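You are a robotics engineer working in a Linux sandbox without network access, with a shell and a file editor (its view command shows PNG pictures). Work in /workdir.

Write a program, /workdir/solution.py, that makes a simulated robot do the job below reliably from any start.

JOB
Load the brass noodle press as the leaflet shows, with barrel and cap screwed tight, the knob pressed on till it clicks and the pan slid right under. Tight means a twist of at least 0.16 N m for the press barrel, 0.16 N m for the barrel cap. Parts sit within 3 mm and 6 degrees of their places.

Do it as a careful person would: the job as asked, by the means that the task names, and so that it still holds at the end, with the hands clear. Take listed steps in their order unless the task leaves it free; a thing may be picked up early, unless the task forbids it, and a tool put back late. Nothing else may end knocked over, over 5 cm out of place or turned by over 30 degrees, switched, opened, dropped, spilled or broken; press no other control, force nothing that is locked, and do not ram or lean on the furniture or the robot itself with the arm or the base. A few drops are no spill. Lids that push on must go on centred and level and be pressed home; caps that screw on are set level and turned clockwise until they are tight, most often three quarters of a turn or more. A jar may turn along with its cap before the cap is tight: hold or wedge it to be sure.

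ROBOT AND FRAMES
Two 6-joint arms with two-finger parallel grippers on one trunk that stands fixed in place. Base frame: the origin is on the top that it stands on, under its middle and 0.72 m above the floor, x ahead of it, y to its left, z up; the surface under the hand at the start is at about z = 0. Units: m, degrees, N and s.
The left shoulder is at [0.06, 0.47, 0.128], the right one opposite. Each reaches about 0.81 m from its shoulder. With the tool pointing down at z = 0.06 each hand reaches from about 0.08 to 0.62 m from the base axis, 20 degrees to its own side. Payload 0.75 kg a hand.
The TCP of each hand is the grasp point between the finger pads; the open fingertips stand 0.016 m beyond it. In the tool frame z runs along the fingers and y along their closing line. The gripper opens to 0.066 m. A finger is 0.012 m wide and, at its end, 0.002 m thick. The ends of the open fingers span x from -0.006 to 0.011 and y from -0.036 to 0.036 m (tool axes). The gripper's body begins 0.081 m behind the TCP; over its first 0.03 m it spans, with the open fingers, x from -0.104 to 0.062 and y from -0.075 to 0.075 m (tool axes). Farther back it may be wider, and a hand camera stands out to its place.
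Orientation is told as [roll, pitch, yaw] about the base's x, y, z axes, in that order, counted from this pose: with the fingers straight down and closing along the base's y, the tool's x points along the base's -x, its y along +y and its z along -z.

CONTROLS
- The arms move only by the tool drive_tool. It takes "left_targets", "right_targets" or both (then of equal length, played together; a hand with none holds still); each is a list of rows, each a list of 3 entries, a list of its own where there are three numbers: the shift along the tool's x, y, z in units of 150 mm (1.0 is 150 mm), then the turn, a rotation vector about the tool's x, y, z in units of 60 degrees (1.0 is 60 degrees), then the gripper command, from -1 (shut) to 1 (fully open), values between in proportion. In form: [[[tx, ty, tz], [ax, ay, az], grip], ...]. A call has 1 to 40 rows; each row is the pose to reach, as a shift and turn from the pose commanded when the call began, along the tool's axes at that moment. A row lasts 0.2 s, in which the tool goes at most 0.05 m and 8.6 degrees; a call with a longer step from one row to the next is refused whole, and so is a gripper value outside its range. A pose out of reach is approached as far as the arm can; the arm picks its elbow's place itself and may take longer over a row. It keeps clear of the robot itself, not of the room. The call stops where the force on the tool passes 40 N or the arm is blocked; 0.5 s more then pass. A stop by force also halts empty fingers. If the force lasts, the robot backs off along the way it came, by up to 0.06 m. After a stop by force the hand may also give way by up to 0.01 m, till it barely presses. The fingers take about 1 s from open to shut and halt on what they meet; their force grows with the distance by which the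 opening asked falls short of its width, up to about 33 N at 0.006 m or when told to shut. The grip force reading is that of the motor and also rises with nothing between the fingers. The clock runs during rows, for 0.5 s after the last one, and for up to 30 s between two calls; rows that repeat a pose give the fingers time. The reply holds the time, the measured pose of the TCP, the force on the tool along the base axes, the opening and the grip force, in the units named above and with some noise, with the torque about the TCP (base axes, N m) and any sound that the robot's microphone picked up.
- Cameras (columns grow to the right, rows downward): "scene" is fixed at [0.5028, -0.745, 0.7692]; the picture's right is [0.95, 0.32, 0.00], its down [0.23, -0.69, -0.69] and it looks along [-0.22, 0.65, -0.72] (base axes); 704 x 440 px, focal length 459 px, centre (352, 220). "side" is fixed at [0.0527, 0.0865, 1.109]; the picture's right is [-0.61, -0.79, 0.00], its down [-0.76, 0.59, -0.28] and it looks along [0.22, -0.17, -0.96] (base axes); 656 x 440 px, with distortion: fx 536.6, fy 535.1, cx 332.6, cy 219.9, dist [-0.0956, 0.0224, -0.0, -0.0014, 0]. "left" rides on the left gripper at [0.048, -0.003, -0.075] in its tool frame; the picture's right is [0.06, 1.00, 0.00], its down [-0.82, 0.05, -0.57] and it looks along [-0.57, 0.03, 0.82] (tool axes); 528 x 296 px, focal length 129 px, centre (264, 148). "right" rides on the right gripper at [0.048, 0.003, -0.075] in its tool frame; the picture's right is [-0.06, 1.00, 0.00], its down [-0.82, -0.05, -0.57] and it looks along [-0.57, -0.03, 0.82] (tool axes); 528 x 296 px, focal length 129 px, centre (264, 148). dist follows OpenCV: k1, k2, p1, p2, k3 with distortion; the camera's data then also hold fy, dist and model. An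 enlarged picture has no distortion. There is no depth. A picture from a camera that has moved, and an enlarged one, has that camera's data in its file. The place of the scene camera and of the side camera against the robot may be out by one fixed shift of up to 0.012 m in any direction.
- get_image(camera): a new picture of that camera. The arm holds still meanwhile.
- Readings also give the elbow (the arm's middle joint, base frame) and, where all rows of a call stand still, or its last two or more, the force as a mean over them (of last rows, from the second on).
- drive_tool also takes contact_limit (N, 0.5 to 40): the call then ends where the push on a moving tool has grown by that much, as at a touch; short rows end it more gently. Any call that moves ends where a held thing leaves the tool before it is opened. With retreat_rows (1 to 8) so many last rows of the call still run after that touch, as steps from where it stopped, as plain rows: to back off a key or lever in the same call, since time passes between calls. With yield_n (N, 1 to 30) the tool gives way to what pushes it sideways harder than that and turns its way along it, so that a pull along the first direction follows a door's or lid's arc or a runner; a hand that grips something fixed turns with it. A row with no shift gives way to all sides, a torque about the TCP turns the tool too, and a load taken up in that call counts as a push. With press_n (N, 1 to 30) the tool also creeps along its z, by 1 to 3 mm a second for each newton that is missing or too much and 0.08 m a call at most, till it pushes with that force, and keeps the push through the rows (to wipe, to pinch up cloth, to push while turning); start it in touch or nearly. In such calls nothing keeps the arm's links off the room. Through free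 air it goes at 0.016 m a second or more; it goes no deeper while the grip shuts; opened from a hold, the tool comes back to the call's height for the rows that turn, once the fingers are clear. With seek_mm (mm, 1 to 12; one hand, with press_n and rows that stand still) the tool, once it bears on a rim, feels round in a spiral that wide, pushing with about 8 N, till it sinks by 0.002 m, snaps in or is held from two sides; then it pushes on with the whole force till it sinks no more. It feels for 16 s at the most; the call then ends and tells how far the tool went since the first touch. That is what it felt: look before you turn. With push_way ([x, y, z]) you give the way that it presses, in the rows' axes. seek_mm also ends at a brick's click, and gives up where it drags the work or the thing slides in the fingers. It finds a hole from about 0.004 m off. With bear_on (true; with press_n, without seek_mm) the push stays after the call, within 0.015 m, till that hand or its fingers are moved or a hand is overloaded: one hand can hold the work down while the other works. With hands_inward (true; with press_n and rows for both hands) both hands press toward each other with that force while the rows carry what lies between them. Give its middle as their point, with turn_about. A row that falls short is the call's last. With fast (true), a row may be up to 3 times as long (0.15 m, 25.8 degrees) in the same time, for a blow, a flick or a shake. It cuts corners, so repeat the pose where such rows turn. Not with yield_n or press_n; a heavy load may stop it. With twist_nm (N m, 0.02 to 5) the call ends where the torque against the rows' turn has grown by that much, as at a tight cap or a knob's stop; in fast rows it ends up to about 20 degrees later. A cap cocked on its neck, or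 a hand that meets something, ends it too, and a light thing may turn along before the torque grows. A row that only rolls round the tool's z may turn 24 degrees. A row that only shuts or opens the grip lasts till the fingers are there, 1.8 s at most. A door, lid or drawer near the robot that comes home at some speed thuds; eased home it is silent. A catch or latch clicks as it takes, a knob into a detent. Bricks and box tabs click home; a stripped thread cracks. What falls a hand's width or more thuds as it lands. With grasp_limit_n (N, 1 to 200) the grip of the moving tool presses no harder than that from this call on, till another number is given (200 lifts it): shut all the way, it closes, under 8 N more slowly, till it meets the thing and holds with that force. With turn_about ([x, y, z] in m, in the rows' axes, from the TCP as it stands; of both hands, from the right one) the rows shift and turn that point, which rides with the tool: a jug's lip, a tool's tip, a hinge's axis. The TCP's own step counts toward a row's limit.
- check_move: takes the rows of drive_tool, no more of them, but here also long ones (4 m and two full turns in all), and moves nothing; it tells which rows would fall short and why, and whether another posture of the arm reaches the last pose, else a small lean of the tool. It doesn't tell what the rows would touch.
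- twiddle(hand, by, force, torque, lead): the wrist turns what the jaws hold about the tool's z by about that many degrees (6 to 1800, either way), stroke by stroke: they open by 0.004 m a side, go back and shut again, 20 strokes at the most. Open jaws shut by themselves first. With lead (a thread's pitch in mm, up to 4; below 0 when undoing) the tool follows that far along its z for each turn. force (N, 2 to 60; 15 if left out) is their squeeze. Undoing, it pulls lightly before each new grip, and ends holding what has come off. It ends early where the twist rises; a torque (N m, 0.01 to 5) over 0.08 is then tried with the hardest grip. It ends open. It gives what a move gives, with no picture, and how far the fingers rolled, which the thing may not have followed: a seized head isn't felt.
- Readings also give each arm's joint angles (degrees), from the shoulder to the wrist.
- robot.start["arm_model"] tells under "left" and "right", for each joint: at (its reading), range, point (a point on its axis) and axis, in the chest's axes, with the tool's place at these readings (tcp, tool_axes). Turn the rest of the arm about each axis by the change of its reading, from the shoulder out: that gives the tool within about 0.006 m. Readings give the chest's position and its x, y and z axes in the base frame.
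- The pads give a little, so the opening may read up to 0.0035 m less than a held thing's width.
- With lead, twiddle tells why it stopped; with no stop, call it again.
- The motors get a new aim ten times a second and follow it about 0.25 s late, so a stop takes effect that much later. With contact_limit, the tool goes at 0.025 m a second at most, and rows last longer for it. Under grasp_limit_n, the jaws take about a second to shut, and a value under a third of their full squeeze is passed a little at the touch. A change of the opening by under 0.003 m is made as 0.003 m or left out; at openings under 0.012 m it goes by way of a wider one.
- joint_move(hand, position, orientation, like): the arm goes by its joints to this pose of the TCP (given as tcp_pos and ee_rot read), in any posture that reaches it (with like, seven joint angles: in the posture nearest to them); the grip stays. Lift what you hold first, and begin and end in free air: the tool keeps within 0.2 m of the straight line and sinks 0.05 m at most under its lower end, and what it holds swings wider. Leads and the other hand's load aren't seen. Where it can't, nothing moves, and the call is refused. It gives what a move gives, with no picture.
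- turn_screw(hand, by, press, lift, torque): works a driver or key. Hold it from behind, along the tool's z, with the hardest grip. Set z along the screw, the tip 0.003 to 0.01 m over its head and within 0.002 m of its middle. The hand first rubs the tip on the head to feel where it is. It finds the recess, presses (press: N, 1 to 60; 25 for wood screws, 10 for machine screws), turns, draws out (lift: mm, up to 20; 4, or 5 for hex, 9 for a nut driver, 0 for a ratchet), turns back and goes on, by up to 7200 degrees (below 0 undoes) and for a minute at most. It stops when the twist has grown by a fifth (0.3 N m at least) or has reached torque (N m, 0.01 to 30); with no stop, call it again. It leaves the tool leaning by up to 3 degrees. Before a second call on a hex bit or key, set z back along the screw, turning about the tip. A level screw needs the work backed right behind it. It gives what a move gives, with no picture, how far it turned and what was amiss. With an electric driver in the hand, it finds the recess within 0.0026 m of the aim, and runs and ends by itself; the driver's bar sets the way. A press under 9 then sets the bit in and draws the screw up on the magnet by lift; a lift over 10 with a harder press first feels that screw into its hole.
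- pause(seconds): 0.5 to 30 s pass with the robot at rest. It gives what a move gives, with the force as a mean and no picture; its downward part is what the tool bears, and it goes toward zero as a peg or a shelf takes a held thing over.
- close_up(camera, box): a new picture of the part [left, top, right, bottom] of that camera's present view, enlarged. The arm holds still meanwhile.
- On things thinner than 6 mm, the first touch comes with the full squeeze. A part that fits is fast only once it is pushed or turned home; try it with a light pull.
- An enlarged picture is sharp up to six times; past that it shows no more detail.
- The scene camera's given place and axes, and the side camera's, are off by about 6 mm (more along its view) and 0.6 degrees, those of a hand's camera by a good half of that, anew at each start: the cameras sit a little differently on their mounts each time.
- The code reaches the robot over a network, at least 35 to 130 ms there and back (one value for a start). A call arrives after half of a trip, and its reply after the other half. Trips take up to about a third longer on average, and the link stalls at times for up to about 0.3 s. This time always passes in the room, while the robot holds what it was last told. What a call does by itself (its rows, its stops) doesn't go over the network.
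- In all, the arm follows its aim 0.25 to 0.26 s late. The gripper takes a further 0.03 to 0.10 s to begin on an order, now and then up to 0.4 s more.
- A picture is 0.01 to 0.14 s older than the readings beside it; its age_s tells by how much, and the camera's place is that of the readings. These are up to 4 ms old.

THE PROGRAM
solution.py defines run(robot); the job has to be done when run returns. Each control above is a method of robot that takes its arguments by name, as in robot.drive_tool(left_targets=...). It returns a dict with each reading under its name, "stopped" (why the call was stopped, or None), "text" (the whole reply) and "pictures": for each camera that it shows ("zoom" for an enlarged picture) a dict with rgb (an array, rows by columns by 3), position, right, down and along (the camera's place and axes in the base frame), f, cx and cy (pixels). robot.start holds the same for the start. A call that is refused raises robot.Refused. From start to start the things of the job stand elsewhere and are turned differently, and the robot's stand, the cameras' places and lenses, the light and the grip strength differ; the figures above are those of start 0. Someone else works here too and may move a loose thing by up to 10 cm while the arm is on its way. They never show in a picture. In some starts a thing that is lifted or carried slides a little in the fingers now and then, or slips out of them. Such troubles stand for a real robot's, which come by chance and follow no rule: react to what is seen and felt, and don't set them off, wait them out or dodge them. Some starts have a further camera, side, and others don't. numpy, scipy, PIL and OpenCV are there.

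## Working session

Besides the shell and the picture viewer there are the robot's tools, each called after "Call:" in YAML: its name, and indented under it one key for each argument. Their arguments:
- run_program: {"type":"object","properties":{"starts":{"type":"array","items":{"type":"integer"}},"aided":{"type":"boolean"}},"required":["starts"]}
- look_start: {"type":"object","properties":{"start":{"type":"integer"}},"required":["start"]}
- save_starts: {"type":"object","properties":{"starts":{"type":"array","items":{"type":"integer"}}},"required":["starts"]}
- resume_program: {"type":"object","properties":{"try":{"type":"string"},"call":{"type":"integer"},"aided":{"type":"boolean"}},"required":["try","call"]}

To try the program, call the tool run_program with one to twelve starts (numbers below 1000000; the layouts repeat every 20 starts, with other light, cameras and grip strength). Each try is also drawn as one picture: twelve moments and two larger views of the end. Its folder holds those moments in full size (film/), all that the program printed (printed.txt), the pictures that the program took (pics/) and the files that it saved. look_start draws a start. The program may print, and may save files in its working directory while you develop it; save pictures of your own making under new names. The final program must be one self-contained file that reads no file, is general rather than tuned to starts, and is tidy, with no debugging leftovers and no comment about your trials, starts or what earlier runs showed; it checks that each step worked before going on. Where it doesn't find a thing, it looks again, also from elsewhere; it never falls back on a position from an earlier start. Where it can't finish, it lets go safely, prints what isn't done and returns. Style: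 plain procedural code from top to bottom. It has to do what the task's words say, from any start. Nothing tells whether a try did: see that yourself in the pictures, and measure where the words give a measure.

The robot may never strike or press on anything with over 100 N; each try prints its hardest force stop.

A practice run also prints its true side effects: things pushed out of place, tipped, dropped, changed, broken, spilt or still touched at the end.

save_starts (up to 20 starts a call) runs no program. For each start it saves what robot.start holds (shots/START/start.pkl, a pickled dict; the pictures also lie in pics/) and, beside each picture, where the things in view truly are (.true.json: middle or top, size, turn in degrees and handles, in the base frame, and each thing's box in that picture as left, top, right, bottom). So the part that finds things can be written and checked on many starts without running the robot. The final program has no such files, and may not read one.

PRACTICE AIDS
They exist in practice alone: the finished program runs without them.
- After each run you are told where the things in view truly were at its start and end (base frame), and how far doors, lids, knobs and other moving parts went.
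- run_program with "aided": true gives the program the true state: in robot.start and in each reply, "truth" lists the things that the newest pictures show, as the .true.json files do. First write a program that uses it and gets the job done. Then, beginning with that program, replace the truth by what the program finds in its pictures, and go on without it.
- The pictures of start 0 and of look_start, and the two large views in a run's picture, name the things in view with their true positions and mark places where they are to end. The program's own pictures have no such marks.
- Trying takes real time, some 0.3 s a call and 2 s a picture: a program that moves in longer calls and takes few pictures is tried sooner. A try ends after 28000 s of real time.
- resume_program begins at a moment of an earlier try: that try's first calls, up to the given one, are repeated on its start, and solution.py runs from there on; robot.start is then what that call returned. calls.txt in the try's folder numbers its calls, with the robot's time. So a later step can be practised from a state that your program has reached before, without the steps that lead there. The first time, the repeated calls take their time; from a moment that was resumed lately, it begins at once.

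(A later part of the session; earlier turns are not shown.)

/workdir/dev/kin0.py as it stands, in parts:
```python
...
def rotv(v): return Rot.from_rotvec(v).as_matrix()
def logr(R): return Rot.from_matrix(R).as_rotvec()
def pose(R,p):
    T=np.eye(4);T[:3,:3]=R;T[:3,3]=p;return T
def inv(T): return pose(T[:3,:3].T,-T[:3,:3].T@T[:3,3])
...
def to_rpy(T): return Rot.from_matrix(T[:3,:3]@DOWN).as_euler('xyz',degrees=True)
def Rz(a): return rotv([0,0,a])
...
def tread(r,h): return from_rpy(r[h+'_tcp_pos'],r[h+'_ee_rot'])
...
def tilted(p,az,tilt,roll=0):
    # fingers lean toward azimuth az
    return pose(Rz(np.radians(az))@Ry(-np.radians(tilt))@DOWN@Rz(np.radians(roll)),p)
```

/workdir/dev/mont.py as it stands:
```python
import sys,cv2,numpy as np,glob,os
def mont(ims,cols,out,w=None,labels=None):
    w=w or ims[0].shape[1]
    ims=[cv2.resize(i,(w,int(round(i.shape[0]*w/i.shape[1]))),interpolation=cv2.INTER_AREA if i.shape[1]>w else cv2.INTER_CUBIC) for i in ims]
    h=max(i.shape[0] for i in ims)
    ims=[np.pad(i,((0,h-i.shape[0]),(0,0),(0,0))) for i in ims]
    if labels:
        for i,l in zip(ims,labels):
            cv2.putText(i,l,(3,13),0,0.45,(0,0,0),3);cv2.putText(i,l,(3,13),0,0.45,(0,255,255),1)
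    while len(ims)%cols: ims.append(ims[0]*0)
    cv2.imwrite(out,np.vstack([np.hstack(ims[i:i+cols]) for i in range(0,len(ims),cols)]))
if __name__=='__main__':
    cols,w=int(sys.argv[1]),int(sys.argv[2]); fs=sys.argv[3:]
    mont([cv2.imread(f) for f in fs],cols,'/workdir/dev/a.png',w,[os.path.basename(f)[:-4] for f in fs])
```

View /workdir/dev/a.png

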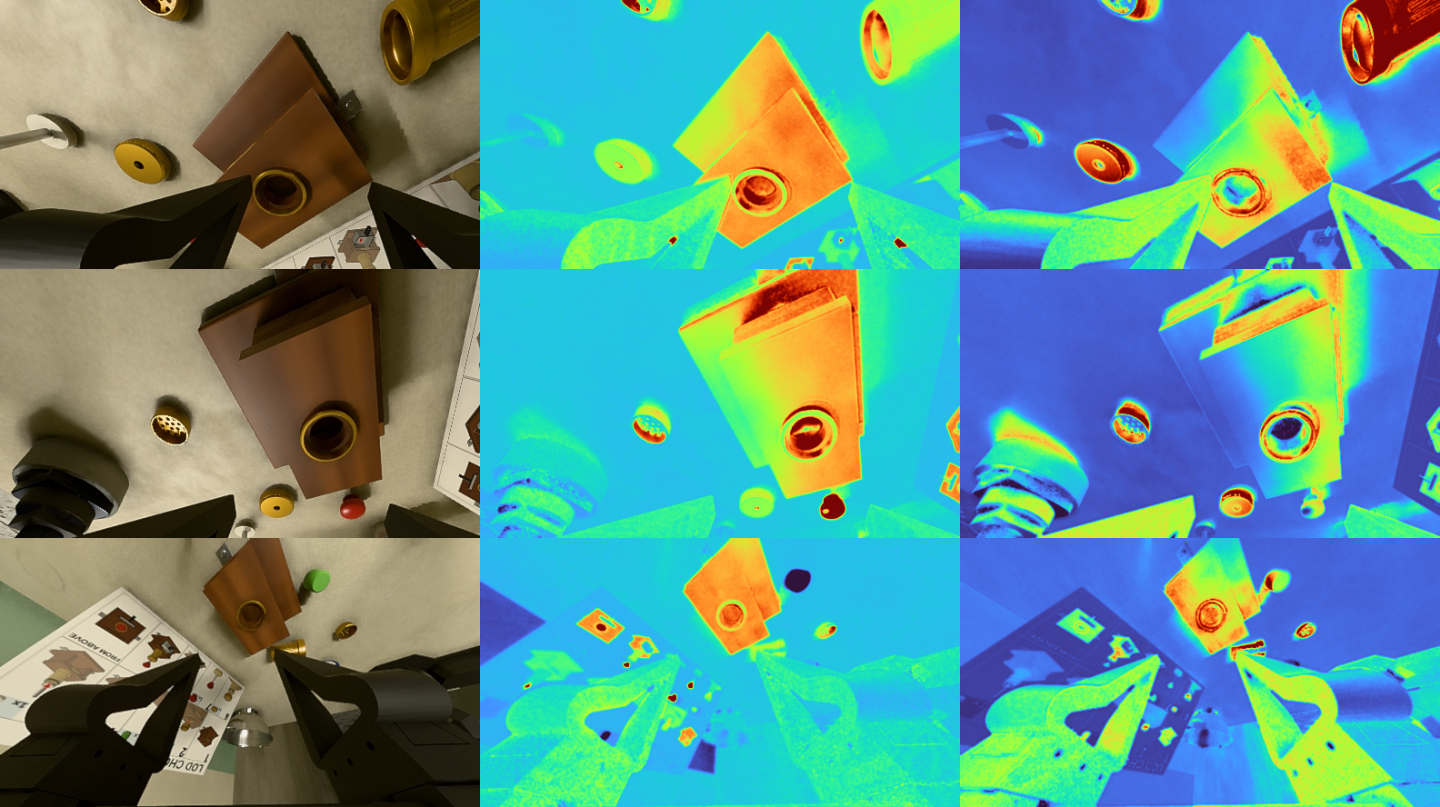

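```bash
cd /workdir; cat > dev/vis0.py <<'EOF'
import cv2,numpy as np
from kin0 import *
def unit(v): return v/np.maximum(np.linalg.norm(v,axis=-1,keepdims=True),1e-12)
def apply(T,p): return np.asarray(p)@T[:3,:3].T+T[:3,3]
WOOD,BRASS,GREEN,RED,WHITE,STEEL,BLACK,FINGER=range(8)
def loft(rings,paint):
    p=np.array(rings,float)/1000; m,n=len(p)-1,p.shape[1]; nx=np.roll(p,-1,1)
    quads=np.stack([p[:-1],nx[:-1],nx[1:],p[1:]],2).reshape(-1,4,3)
    idx=np.arange(m*n).reshape(m,n)
    k=0 if np.allclose(p[0],p[-1]) else 1
    edges=np.concatenate([np.stack([p[k:-1],nx[k:-1]],2).reshape(-1,2,3),quads[:,[0,3]]])
    sides=np.concatenate([np.stack([np.roll(idx,1,0)[k:],idx[k:]],2).reshape(-1,2),np.stack([idx,np.roll(idx,1,1)],2).reshape(-1,2)])
    normals=unit(np.cross(quads[:,2]-quads[:,0],quads[:,3]-quads[:,1]))
    return dict(quads=quads,normals=normals,edges=edges,sides=sides,paint=np.full(m*n,paint),sharp=np.sum(normals[sides[:,0]]*normals[sides[:,1]],1)<.8)
def lathe(profile,paint,n=48):
    a=np.arange(n)*2*np.pi/n; k=1+(np.pi/n)**2/3
    return loft([np.c_[k*r*np.cos(a),k*r*np.sin(a),np.full(n,z)] for r,z in profile],paint)
def block(x0,x1,y0,y1,z0,z1,paint,c=0):
    def ring(z,i): return [(x1-i,y1-i,z),(x0+i,y1-i,z),(x0+i,y0+i,z),(x1-i,y0+i,z)]
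    mid=lambda z:[((x0+x1)/2,(y0+y1)/2,z)]*4
    return loft([mid(z0),ring(z0,0)]+([ring(z1-c,0),ring(z1,c)] if c else [ring(z1,0)])+[mid(z1)],paint)
def join(*bodies):
    first=np.cumsum([0]+[len(b['quads']) for b in bodies])
    out={k:np.concatenate([b[k] for b in bodies]) for k in bodies[0]}
    out['sides']=np.concatenate([b['sides']+f for b,f in zip(bodies,first)])
    return out
def moved(b,T): return dict(b,quads=apply(T,b['quads']),edges=apply(T,b['edges']),normals=b['normals']@T[:3,:3].T)
def view_of(pic):
    R=np.c_[pic['right'],pic['down'],pic['along']]; u,_,v=np.linalg.svd(R)
    c=cv2.GaussianBlur(pic['rgb'].astype(np.float32),(0,0),.7)
    l=np.log(c+20)
    return dict(T=pose(u@v,pic['position']),f=pic['f'],c=np.array([pic['cx'],pic['cy']]),rgb=pic['rgb'],smooth=c,size=np.array(c.shape[1::-1]),
        a=l[...,0]-l[...,1],b=l[...,1]-l[...,2],l=l[...,1])
def pix(v,X): return v['c']+v['f']*X[...,:2]/np.maximum(X[...,2:],1e-3)
def rays(v,uv): return np.concatenate([(uv-v['c'])/v['f'],np.ones(uv.shape[:-1]+(1,))],-1)
def cast(b,d):
    h=np.sum(b['normals']*b['quads'][:,0],1); front=np.flatnonzero(h<0)
    q=b['quads'][front]; walls=np.cross(q,np.roll(q,-1,1)).astype(np.float32)
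    d32=d.astype(np.float32); inside=np.ones((len(d),len(q)),bool)
    for k in range(4): inside&=d32@walls[:,k].T<=1e-12
    i,j=np.nonzero(inside); t=h[front][j]/np.minimum(np.sum(d[i]*b['normals'][front][j],1),-1e-9)
    o=np.argsort(-t); depth=np.full(len(d),np.inf); face=np.full(len(d),-1)
    depth[i[o]]=t[o]; face[i[o]]=front[j[o]]
    return depth,face
def outline(v,body,T,others=(),step=5):
    W=inv(v['T']); b=moved(body,W@T)
    facing=np.sum(b['normals']*b['quads'][:,0],1)<0
    f0,f1=facing[b['sides']].T
    use=((f0!=f1)|(f0&f1&b['sharp']))&(b['edges'][...,2].min(1)>.012)
    ids=np.flatnonzero(use); e=b['edges'][ids]; uv=pix(v,e)
    L=np.minimum(np.linalg.norm(uv[:,1]-uv[:,0],axis=1),900); cum=np.cumsum(L)
    s=np.arange(step/2,cum[-1] if len(cum) else 0,step); k=np.searchsorted(cum,s); t=1-(cum[k]-s)/L[k]
    X=e[k,0]+(e[k,1]-e[k,0])*t[:,None]; u=pix(v,X)
    n=unit(uv[k,1]-uv[k,0])@np.array([[0,1],[-1,0]])
    face=np.where(f0,*b['sides'].T)[ids[k]]
    cen=b['quads'][face].mean(1)
    n*=np.where(np.sum((pix(v,X+unit(cen-X)*1e-4)-u)*n,1)>0,-1,1)[:,None]
    ok=np.all((u>4)&(u<v['size']-4),1); X,u,n,face,k,t=X[ok],u[ok],n[ok],face[ok],k[ok],t[ok]
    scene=join(b,*[moved(o,W@P) for o,P in others])
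    d,hit=cast(scene,rays(v,np.concatenate([u+.05*n,u-2*n,u+2*n])))
    d,hit=d.reshape(3,-1),hit.reshape(3,-1); paint=np.where(hit<0,-1,scene['paint'][hit])
    ok=(d[0]>X[:,2]-.0007)&(hit[1]>=0)&(hit[1]<len(facing))&(d[2]>X[:,2]-.004)
    return dict(X=apply(inv(W@T),X[ok]),u=u[ok],n=n[ok],inner=paint[1][ok],outer=paint[2][ok],edge=ids[k][ok],t=t[ok],sil=(f0!=f1)[ids[k]][ok])
def sample(img,p): return cv2.remap(img,(p[...,0]-.5).astype(np.float32),(p[...,1]-.5).astype(np.float32),cv2.INTER_LINEAR,borderMode=cv2.BORDER_REPLICATE)
def ramp(x,lo,hi): return np.clip((x-lo)/(hi-lo),0,1)
def stand(p):
    a,b,zt,zb,bf,bb,bw,bz,lf,lb,li,lo,ro,ri,zr=p
    return join(block(-a,a,-b,b,zb,zt,WOOD),block(bf,bb,-bw,bw,0,bz,WOOD,1),block(lf,lb,li,lo,bz,zb,WOOD),block(lf,lb,-lo,-li,bz,zb,WOOD),
      lathe([(ri,zt),(ro,zt),(ro,zr-.7),(ro-.7,zr),(ri+.7,zr),(ri,zr-.7),(ri,zt)],BRASS))
def draw(v,os_,z=2):
    im=cv2.resize(v['rgb'][...,::-1],None,fx=z,fy=z,interpolation=cv2.INTER_CUBIC)
    im=(255*(im/255.)**.7).astype(np.uint8)
    for o in os_:
        for u,i,j in zip(o['u'],o['inner'],o['outer']):
            cv2.circle(im,tuple(((u*z-.5)*16).astype(int).tolist()),14,(255,0,0) if i!=j else (255,255,0),-1,cv2.LINE_AA,4)
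    return im
EOF
cat > dev/an4.py <<'EOF'
import sys,pickle
sys.path.insert(0,'/workdir/dev')
from vis0 import *
from mont import mont
np.set_printoptions(precision=2,suppress=True,linewidth=200)
def wood(v): return (ramp(v['a'],.19,.3)*ramp(v['a'],.8,.7)*ramp(v['b']-2.2*v['a'],.3,.1)).astype(np.float32)
def measure(v,o,W,coarse):
    s=np.arange(-W-4,W+4.01,.5); P=o['u'][:,None]+o['n'][:,None]*s[:,None]
    t=o['n'][:,None]@np.array([[0,1],[-1,0]])
    c=sum(sample(v['smooth'],P+k*t) for k in(-1.5,0,1.5))/3
    g=np.linalg.norm(c[:,2:]-c[:,:-2],axis=2); g=np.pad(g,((0,0),(1,1)))/np.sqrt(c.mean(2)+20)
    w=sample(wood(v),P); cs=np.cumsum(w,1)
    i=np.arange(8,len(s)-8); step=((cs[:,i-1]-cs[:,i-7])-(cs[:,i+6]-cs[:,i]))/6
    diff=((o['inner']==WOOD)&(o['outer']!=WOOD))[:,None]
    sc=np.where(diff,np.clip(step,0,1)*g[:,i],0 if coarse else .5*g[:,i])
    sc=sc*((g[:,i]>=g[:,i-1])&(g[:,i]>g[:,i+1]))*np.exp(-.5*(s[i]/W)**2)
    k=i[sc.argmax(1)]; r=np.arange(len(k))
    off=s[k]+.25*(g[r,k-1]-g[r,k+1])/np.minimum(g[r,k-1]-2*g[r,k]+g[r,k+1],-1e-6)
    return off,np.clip(sc.max(1)/1.0,0,1)
def fit(v,body,T,Ws):
    for W in Ws:
        o=outline(v,body,T); off,w=measure(v,o,W,W>4); goal=o['u']+o['n']*off[:,None]
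        for it in range(3):
            X=apply(inv(v['T'])@T,o['X']); r=np.sum((goal-pix(v,X))*o['n'],1)
            g=np.c_[o['n'],-np.sum(o['n']*X[:,:2],1)/X[:,2]]*v['f']/X[:,2:]
            J=np.c_[g,np.cross(X,g)]; ww=w/(1+(r/(W/4))**2)
            dx=np.linalg.solve(J.T@(J*ww[:,None])+np.diag([1e4]*3+[1e2]*3)*W,J.T@(ww*r))
            T=v['T']@pose(rotv(dx[3:]),dx[:3])@inv(v['T'])@T
    return T,o,r,w
if __name__=='__main__':
  p=np.array([42,70,90,74,-85,62,78,12,-39,39,47,64,23,19.5,96.]); body=stand(p)
  V=[]
  for run,S in(('005_start2',pose(Rz(-.001),[.337,-.004,0])),('005_start12',None)):
    log=pickle.load(open(f'runs/{run}/log.pkl','rb'))
    for e in log:
        if e['tag']=='move': last=e
        if e['tag']!='zoom': continue
        v=view_of(e['r']['pictures']['zoom']); v['h']=e['h']; v['run']=run
        if e['h'] in('left','right'): v['move']=last
        if S is None:
            m=np.argwhere(wood(v)>.5)[:,::-1]; d=v['T'][:3,:3]@rays(v,np.median(m,0)); c=v['T'][:3,3]+d*(.05-v['T'][2,3])/d[2]
            S=fit(v,body,pose(Rz(0),[c[0]+.01,c[1],0]),[40,30,30,20,20,10,10,5,3])[0]; print(S); S=pose(Rz(np.arctan2(S[1,0],S[0,0])),[*S[:2,3],0])
        T,o,r,w=fit(v,body,S,[40,30,30,20,20,10,10,5,3,3,2]); v['S']=T; v['good']=np.mean((abs(r)<1)[o['outer']<0]*(w>.2)[o['outer']<0]); V.append(v)
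        print(e['h'],len(r),round(v['good'],2),T[:3,3]*1000,np.degrees(logr(T[:3,:3])))
  pickle.dump(V,open('dev/V.pkl','wb'))
  mont([draw(v,[outline(v,body,v['S'])]) for v in (V[0],V[2],V[5],V[11])],2,'dev/a.png',800)
EOF
python3 dev/an4.py | awk 'NR%3==0'
```

```text
left 477 0.89 [336.98  12.51  -1.16] [ 2.19 -0.78 -2.13]
left 683 0.68 [343.01   4.28  -1.3 ] [ 1.63 -1.77 -1.8 ]
left 484 0.78 [331.82  -2.68  -1.16] [ 1.13 -0.42 -2.69]
left 402 0.74 [333.36  -0.91  -1.03] [ 1.   -0.94 -2.54]
left 399 0.88 [334.77  -0.09  -1.45] [ 0.65  0.09 -2.92]
right 488 0.95 [317.04   9.78   6.45] [ 3.46  2.52 -1.14]
right 415 0.88 [319.51  11.99   7.74] [ 3.81  1.62 -0.89]
right 395 0.9 [318.04  14.11   8.15] [ 3.88  1.76 -0.86]
right 526 0.86 [316.79   8.33   3.69] [ 3.56  2.03 -1.16]
right 404 0.95 [322.19  15.12   8.82] [ 3.34  1.99 -0.65]
 [ 0.02 -0.01  1.   -0.  ]
side 846 0.94 [333.34  -8.6    6.21] [ 0.3  -0.58 -0.04]
left 393 0.7 [330.32 -10.58   5.83] [-0.74  4.83  7.03]
left 511 0.57 [335.03  -7.06   6.78] [-2.74  3.67  7.66]
left 384 0.93 [318.42  -5.41  -0.1 ] [-2.26  4.59  6.5 ]
left 433 0.9 [325.07  -3.22   5.14] [-2.78  5.17  6.88]
right 340 1.0 [328.29  -0.45   3.48] [ 1.82  1.01 -2.82]
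right 450 0.93 [327.4   -6.68   0.57] [ 1.36  2.34 -3.47]
right 380 0.93 [327.29   1.2    3.62] [ 1.69  2.41 -2.97]
right 488 0.92 [327.11  -0.85   2.63] [ 1.39  2.34 -2.86]
right 356 0.97 [327.91   0.95   2.83] [ 2.05  2.43 -3.12]
```

View /workdir/dev/a.png

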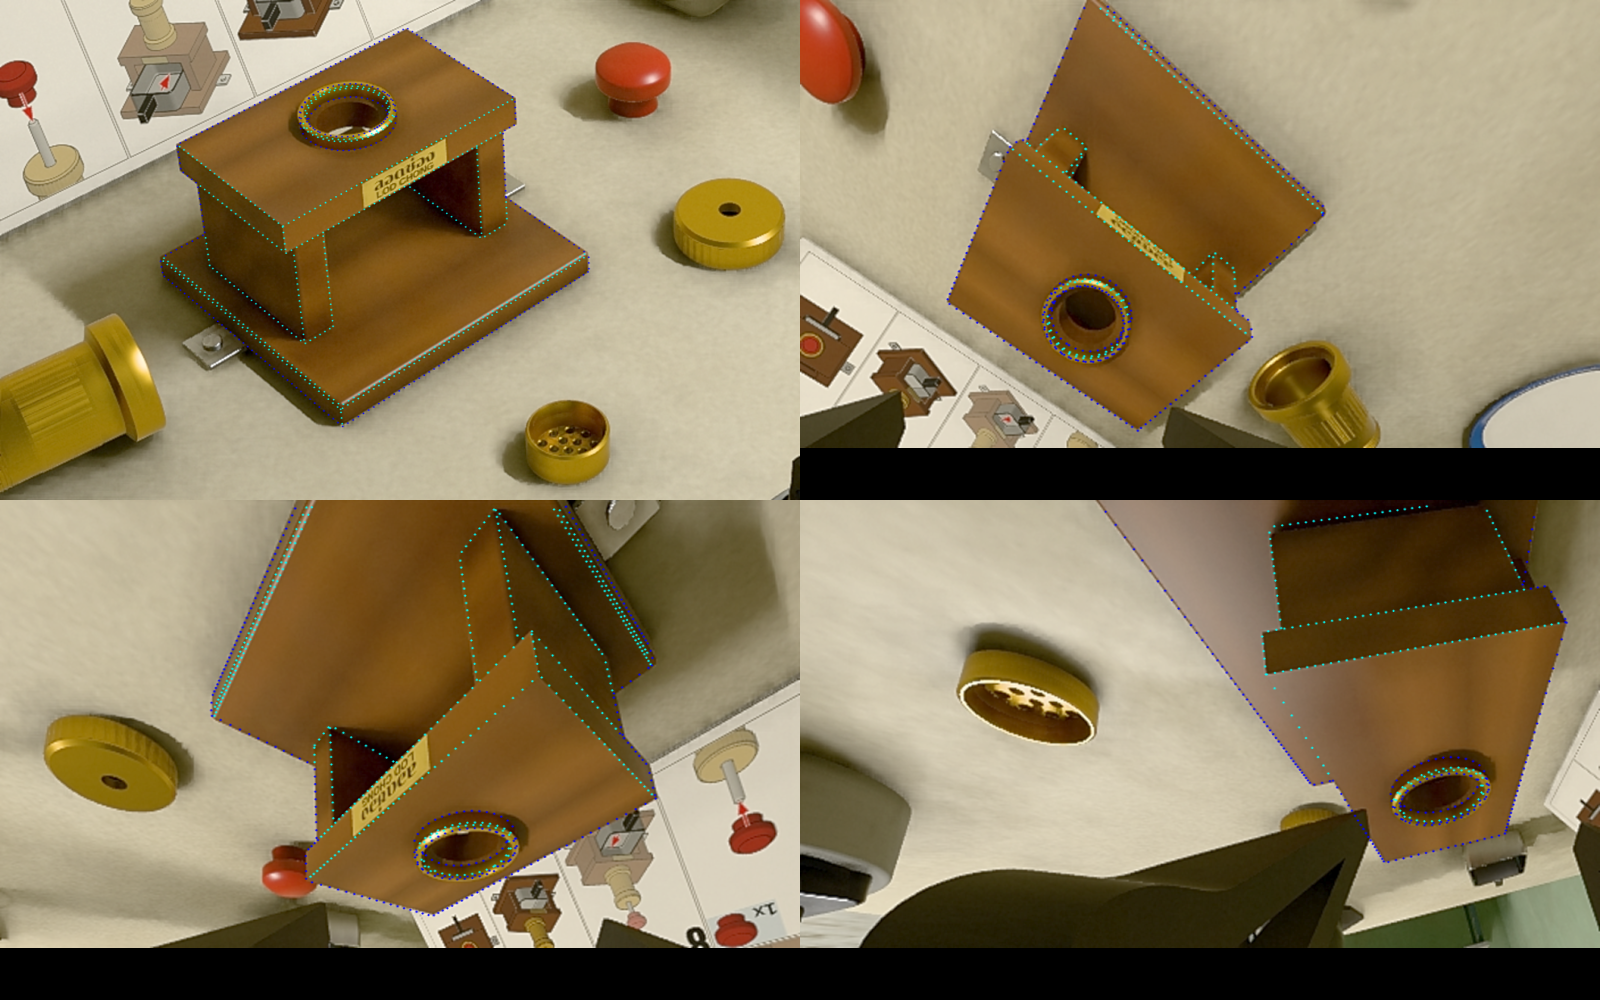

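```bash
cd /workdir; cat > dev/an5.py <<'EOF'
from an4 import *
V=pickle.load(open('dev/V.pkl','rb'))
def rblock(x0,x1,y0,y1,z0,z1,paint,c):
    def ring(z,i):
        return [(x+sx*(-c+(c-i)*np.cos(a)) ,y+sy*(-c+(c-i)*np.sin(a)),z) for x,y,sx,sy,A in((x1,y1,1,1,(0,45,90)),(x0,y1,-1,1,(90,45,0)),(x0,y0,-1,-1,(0,45,90)),(x1,y0,1,-1,(90,45,0))) for a in np.radians(A)]
    mid=lambda z:[((x0+x1)/2,(y0+y1)/2,z)]*12
    return loft([mid(z0),ring(z0,c*.99),ring(z0+.29*c,.29*c),ring(z0+c,0),ring(z1-c,0),ring(z1-.29*c,.29*c),ring(z1,c*.99),mid(z1)],paint)
def stand2(p):
    a,b,zt,zb,bf,bb,bw,bz,lf,lb,li,lo,ro,ri,zr,z0,rx=p
    return join(block(-a,a,-b,b,zb,zt,WOOD),rblock(bf,bb,-bw,bw,z0,bz,WOOD,1.5),rblock(lf,lb,li,lo,bz-1.5,zb+1.5,WOOD,1.5),rblock(lf,lb,-lo,-li,bz-1.5,zb+1.5,WOOD,1.5),
      moved(lathe([(ri,zt),(ro,zt),(ro,zr-.5),(ro-.5,zr),(ri+.5,zr),(ri,zr-.5),(ri,zt)],BRASS),pose(np.eye(3),[rx/1000,0,0])))
p=np.array([42,70,90,74,-85,62,78,12,-39,39,47,64,23,19.5,96.,0,0]); p0=p.copy()
prior=np.full(len(p),.3); prior[1]=1e6; prior[2]=1e6
for it in range(6):
    body=stand2(p); dE=[(stand2(p+.01*np.eye(len(p))[k])['edges']-body['edges'])/.01 for k in range(len(p))]
    H=np.diag(prior); G=prior*(p0-p); rs=[]
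    for v in V:
        T,o,r,w=fit(v,body,v['S'],[3,2]); v['S']=T
        M=inv(v['T'])@T; X=apply(M,o['X'])
        g=np.c_[o['n'],-np.sum(o['n']*X[:,:2],1)/X[:,2]]*v['f']/X[:,2:]
        J=np.c_[g,np.cross(X,g)]
        K=np.array([np.sum(g*((d[o['edge'],0]*(1-o['t'][:,None])+d[o['edge'],1]*o['t'][:,None])@M[:3,:3].T),1) for d in dE]).T
        ww=w/(1+(r/.5)**2); A=J.T@(J*ww[:,None]); B=J.T@(K*ww[:,None]); Ai=np.linalg.inv(A)
        H+=K.T@(K*ww[:,None])-B.T@Ai@B; G+=K.T@(ww*r)-B.T@Ai@(J.T@(ww*r)); rs.append(np.median(abs(r[w>.5])))
    p+=1.5*np.linalg.solve(H,G); print(p,np.mean(rs))
pickle.dump(V,open('dev/V.pkl','wb'))
EOF
python3 dev/an5.py; cat > dev/an6.py <<'EOF'
from an4 import *
from scipy.optimize import least_squares
V=pickle.load(open('dev/V.pkl','rb'))
def frames(h,q):
    s=SG[h]
    A=Rz(s*q[0]); B=A@Ry(q[1]+OFF); C=A@Ry(q[1]+q[2]); D=C@Rz(s*q[3])@Ry(q[4])
    el=SH[h]+B[:,2]*L1; w=el+C[:,2]*L2
    return [SH[h],SH[h],el,w,w,w],[s*A[:,2],A[:,1],A[:,1],s*C[:,2],D[:,1],s*D[:,2]],el,w
def grav(h,q):
    P,ax,el,w=frames(h,q); T=fk(h,q)
    ms=[(.8,(SH[h]+el)/2,1),(.9,(el+w)/2,2),(.9,apply(T,[-.01,0,-.12]),5)]
    return np.array([sum(np.cross(c-P[j],[0,0,-9.8*m])@ax[j] for m,c,k in ms if k>=j) for j in range(6)])
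for run in('005_start2','005_start12'):
    for v in V:
        if v['run']==run and 'move' not in v: print(v['h'],v['S'][:3,3]*1000,np.degrees(logr(v['S'][:3,:3])))
    for h in('left','right'):
        W=[v for v in V if v['run']==run and v['h']==h]
        Q=[ik(h,tread(v['move']['r'],h)) for v in W]; C=[inv(fk(h,q))@v['T'] for q,v in zip(Q,W)]; C=C[0]
        Qc=[ik(h,v['T']@inv(C)) for v in W]; G=[grav(h,q) for q in Qc]
        S0=[v['S'] for v in V if v['run']==run and 'move' not in v]; x0=np.mean([s[:2,3] for s in S0],0); y0=np.mean([logr(s[:3,:3])[2] for s in S0])
        for mode in (0,1):
          def res(p):
            S=pose(Rz(y0+p[2]),[*(x0+p[:2]),0]); out=[]
            for v,q,g in zip(W,Qc,G):
                Tc=fk(h,q+p[3:9]+mode*g*p[15:21])@C@pose(rotv(p[9:12]),p[12:15])
                E=inv(S)@Tc@inv(v['T'])@v['S']; out.append(np.r_[(apply(E,[0,0,.1])-[0,0,.1])*1000,np.degrees(logr(E[:3,:3]))*3])
            return np.r_[np.ravel(out),p[:2]/.004,p[2]/.005,p[3:9]/.05,p[9:12]/.006,p[12:15]/.004,p[15:21]/np.array([.01,.01,.01,.1,.1,.1])]
          s=least_squares(res,np.zeros(21)); p=s.x; R=s.fun[:6*len(W)].reshape(-1,6)
          print(run,h,mode,'rms',np.sqrt((R**2).mean(0))/[1,1,1,3,3,3],'dq',np.degrees(p[3:9]),'cam',np.degrees(p[9:12]),p[12:15]*1000,'flex',np.degrees(p[15:21]))
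EOF
python3 dev/an6.py
```

```text
[ 42.02  70.    90.    74.14 -84.88  61.59  77.75  13.98 -39.52  39.32  46.67  63.87  23.27  19.82  96.54   0.7    0.09] 0.43299275634264295
[ 42.03  70.    90.    74.15 -84.92  61.64  77.74  14.   -39.73  39.66  46.45  63.74  23.41  20.01  96.91   0.83   0.12] 0.33462626039169774
[ 42.04  70.    90.    74.11 -84.91  61.7   77.76  13.95 -39.84  39.95  46.25  63.62  23.47  20.09  97.08   0.69   0.09] 0.2869865299276826
[ 42.04  70.    90.    74.09 -84.88  61.74  77.77  13.9  -39.88  40.13  46.11  63.57  23.5   20.11  97.11   0.63   0.06] 0.2683068335269864
[ 42.04  70.    90.    74.08 -84.87  61.76  77.78  13.87 -39.89  40.25  46.05  63.54  23.51  20.12  97.12   0.61   0.04] 0.2657356410757937
[ 42.04  70.    90.    74.08 -84.86  61.77  77.78  13.85 -39.9   40.29  46.03  63.52  23.51  20.12  97.12   0.59   0.03] 0.26085541346642777
scene [330.     1.41   5.9 ] [-0.09 -0.2  -0.17]
side [333.99   6.09   6.46] [ 0.02 -0.39  0.2 ]
005_start2 left 0 rms [0.13 0.14 0.25 0.08 0.09 0.05] dq [-0.04 -0.08  0.16 -0.09 -1.15  2.78] cam [ 0.2  -0.09 -0.1 ] [-1.8  -1.42 -3.43] flex [0. 0. 0. 0. 0. 0.]
005_start2 left 1 rms [0.19 0.14 0.26 0.07 0.07 0.05] dq [-0.04 -0.58  0.65 -0.1  -1.16  2.79] cam [ 0.15 -0.1  -0.11] [-1.79 -1.72 -3.06] flex [ 0.    0.03 -0.04  0.38 -0.03  0.41]
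005_start2 right 0 rms [0.32 0.32 0.38 0.22 0.19 0.05] dq [ 0.78  0.76 -0.56 -3.12  1.97 -0.42] cam [ 0.05 -0.04 -0.04] [0.71 0.46 3.34] flex [0. 0. 0. 0. 0. 0.]
005_start2 right 1 rms [0.35 0.34 0.32 0.2  0.19 0.05] dq [ 0.76  1.72 -0.68 -3.1   1.96 -0.43] cam [ 0.11 -0.05 -0.05] [0.77 1.26 2.28] flex [-0.   -0.07 -0.07 -0.5  -0.19  1.16]
scene [336.42  -8.51   0.11] [ 0.17 -0.37 -0.1 ]
side [333.37  -8.73   5.6 ] [ 0.13 -0.46 -0.07]
005_start12 left 0 rms [ 1.98  2.84 15.24  1.58  0.8   0.34] dq [ 1.41  2.27 -2.62 -3.67  0.19 -5.99] cam [-0.38  0.18  0.26] [ -3.37   2.46 -11.48] flex [0. 0. 0. 0. 0. 0.]
005_start12 left 1 rms [ 1.88  3.57 14.58  1.75  0.85  0.27] dq [ 1.39  4.32  6.62 -3.68 -0.5  -6.03] cam [0.04 0.16 0.24] [ -3.48   4.63 -14.95] flex [-0.   -0.11 -2.56 -3.4   2.54 -7.61]
005_start12 right 0 rms [0.41 0.35 0.61 0.15 0.22 0.14] dq [ 0.16  0.4   0.28 -2.21 -0.99 -3.  ] cam [0.04 0.13 0.02] [ 2.22 -0.92 -3.96] flex [0. 0. 0. 0. 0. 0.]
005_start12 right 1 rms [0.42 0.33 0.6  0.16 0.21 0.12] dq [ 0.16  0.28 -0.08 -2.22 -1.   -3.01] cam [0.02 0.13 0.02] [ 2.23 -1.18 -3.55] flex [0.   0.   0.11 0.16 0.12 2.31]
```

```bash
cd /workdir; cat > solution.py <<'EOF'
import sys,pickle,time
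sys.path.insert(0,'/workdir/dev')
from vis0 import *
def run(robot):
    log=[]; last={}
    TT={t['name']:t for t in robot.start['truth']}
    def jm(h,T):
        r=robot.joint_move(hand=h,position=list(T[:3,3]),orientation=list(to_rpy(T))); last.update(r)
    def shot(h,tag,p=None,rad=.05):
        r=robot.get_image(camera=h); v=view_of(r['pictures'][h])
        if p is not None:
            X=apply(inv(v['T']),p); u=pix(v,X); w=v['f']*rad/X[2]*np.linalg.norm(X)/X[2]
            lo=np.maximum(u-w,0); hi=np.minimum(u+w,v['size'])
            try: r=robot.close_up(camera=h,box=[float(x) for x in (*lo,*hi)])
            except robot.Refused as e: print(tag,e); return
        log.append(dict(tag=tag,h=h,r=dict(last),pic=list(r['pictures'].values())[0]))
    def look(h,p,az,el,d):
        # line of sight falls at el below level, 20 deg off the fingers
        for tilt,roll in((90-el-18,0),(90-el+18,180),(90-el+18,150),(90-el+18,-150)):
            T=tilted([0,0,0],az,tilt,roll); dirn=Rz(np.radians(az))@[np.cos(np.radians(el)),0,-np.sin(np.radians(el))]
            T[:3,3]=np.array(p)-dirn*d-T[:3,:3]@[.048,0,-.075]
            try: jm(h,T); return
            except robot.Refused as e: print(e)
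    jm('right',tilted([0.3,-0.45,0.3],0,0)); jm('left',tilted([0.22,0.3,0.2],0,0))
    for g in (1,.5,.1,-.5,-1,1):
        last.update(robot.drive_tool(left_targets=[[[0,0,0],[0,0,0],g]],right_targets=[[[0,0,0],[0,0,0],g]]))
        for h in('left','right'):
            shot(h,'own'); shot(h,'ownzoom',apply(tread(last,h),[0,0,0]),.024)
    for name,h,views in(('press barrel','left',[(-100,45,.17),(-20,60,.2),(60,60,.2)]),('die cup','left',[(-70,80,.14),(-60,45,.15)]),('pandan dough','left',[(-30,45,.17)])):
        for az,el,d in views:
            look(h,TT[name]['centre'],az,el,d); shot(h,name,TT[name]['centre'],max(TT[name]['size'])*.7)
            jm(h,tilted([0.22,0.25,0.22],0,0))
    jm('left',tilted([0.3,0.45,0.3],0,0))
    for name,h,views in(('barrel cap','right',[(60,80,.14),(60,45,.16)]),('push knob','right',[(80,30,.17)]),('piston','right',[(70,50,.22)]),('catch pan','right',[(20,80,.2),(0,45,.2),(80,50,.2)])):
        for az,el,d in views:
            look(h,TT[name]['centre'],az,el,d); shot(h,name,TT[name]['centre'],max(TT[name]['size'])*.65)
            jm(h,tilted([0.25,-0.3,0.22],0,0))
    jm('left',tilted([0.25,0.1,0.25],-90,0)); P=[0.25,0.1,0.33]
    look('right',P,80,5,.3); shot('right','hand',P,.14);shot('right','hand',[.25,.1,.27],.05)
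    jm('left',tilted([0.25,0.1,0.25],0,0)); shot('right','hand',P,.14);shot('right','hand',[.25,.1,.27],.05)
    pickle.dump(log,open('log.pkl','wb'))
EOF
```

```text
(no output)
```

Call:
run_program:
  starts: [2]
  aided: true

```text
start 2: the program ran to its end; ended at 70 s after 108 calls; force stops 0; side effects: none; picture: runs/006_start2/film.png
truly, at the start (base frame, m): die cup middle [0.16, 0.015, 0.009], turned -82.0 degrees; pandan dough middle [0.336, 0.281, 0.023], turned 105.0 degrees; piston middle [0.132, -0.195, 0.044], turned 1.0 degrees; catch pan middle [0.414, -0.344, 0.02], turned 8.0 degrees; press barrel middle [0.321, 0.177, 0.026], turned 78.0 degrees; barrel cap middle [0.217, -0.149, 0.009], turned -159.0 degrees; push knob middle [0.334, -0.193, 0.016], turned 24.0 degrees; leaflet middle [0.565, 0.0, 0.133], turned -91.0 degrees; flat dough saucer middle [0.24, 0.3, 0.003], turned -90.0 degrees
truly, at the end (base frame, m): die cup middle [0.166, -0.036, 0.009], turned -82.0 degrees; pandan dough middle [0.336, 0.281, 0.023], turned 105.0 degrees; piston middle [0.132, -0.195, 0.044], turned 1.0 degrees; catch pan middle [0.414, -0.344, 0.02], turned 8.0 degrees; press barrel middle [0.321, 0.177, 0.026], turned 78.0 degrees; barrel cap middle [0.217, -0.149, 0.009], turned -159.0 degrees; push knob middle [0.334, -0.193, 0.016], turned 24.0 degrees; flat dough saucer middle [0.24, 0.3, 0.003], turned -90.0 degrees; leaflet middle [0.565, 0.0, 0.133], turned -91.0 degrees
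```

```bash
cd /workdir; python3 -c "
import pickle,sys,numpy as np
sys.path.insert(0,'dev')
from mont import mont
log=pickle.load(open('runs/006_start2/log.pkl','rb'))
L=[e for e in log if not e['tag'].startswith('own')]
mont([(255*(e['pic']['rgb'][...,::-1]/255)**.7).astype(np.uint8)[:,64:-64] for e in L],4,'dev/a.png',400,[e['tag'] for e in L])
print([e['r']['left_grip_width'] for e in log if e['tag']=='own'])
"
```

```text
[0.066, 0.066, 0.0499, 0.0499, 0.036, 0.036, 0.017, 0.017, 0.0, 0.0, 0.066, 0.066]
```

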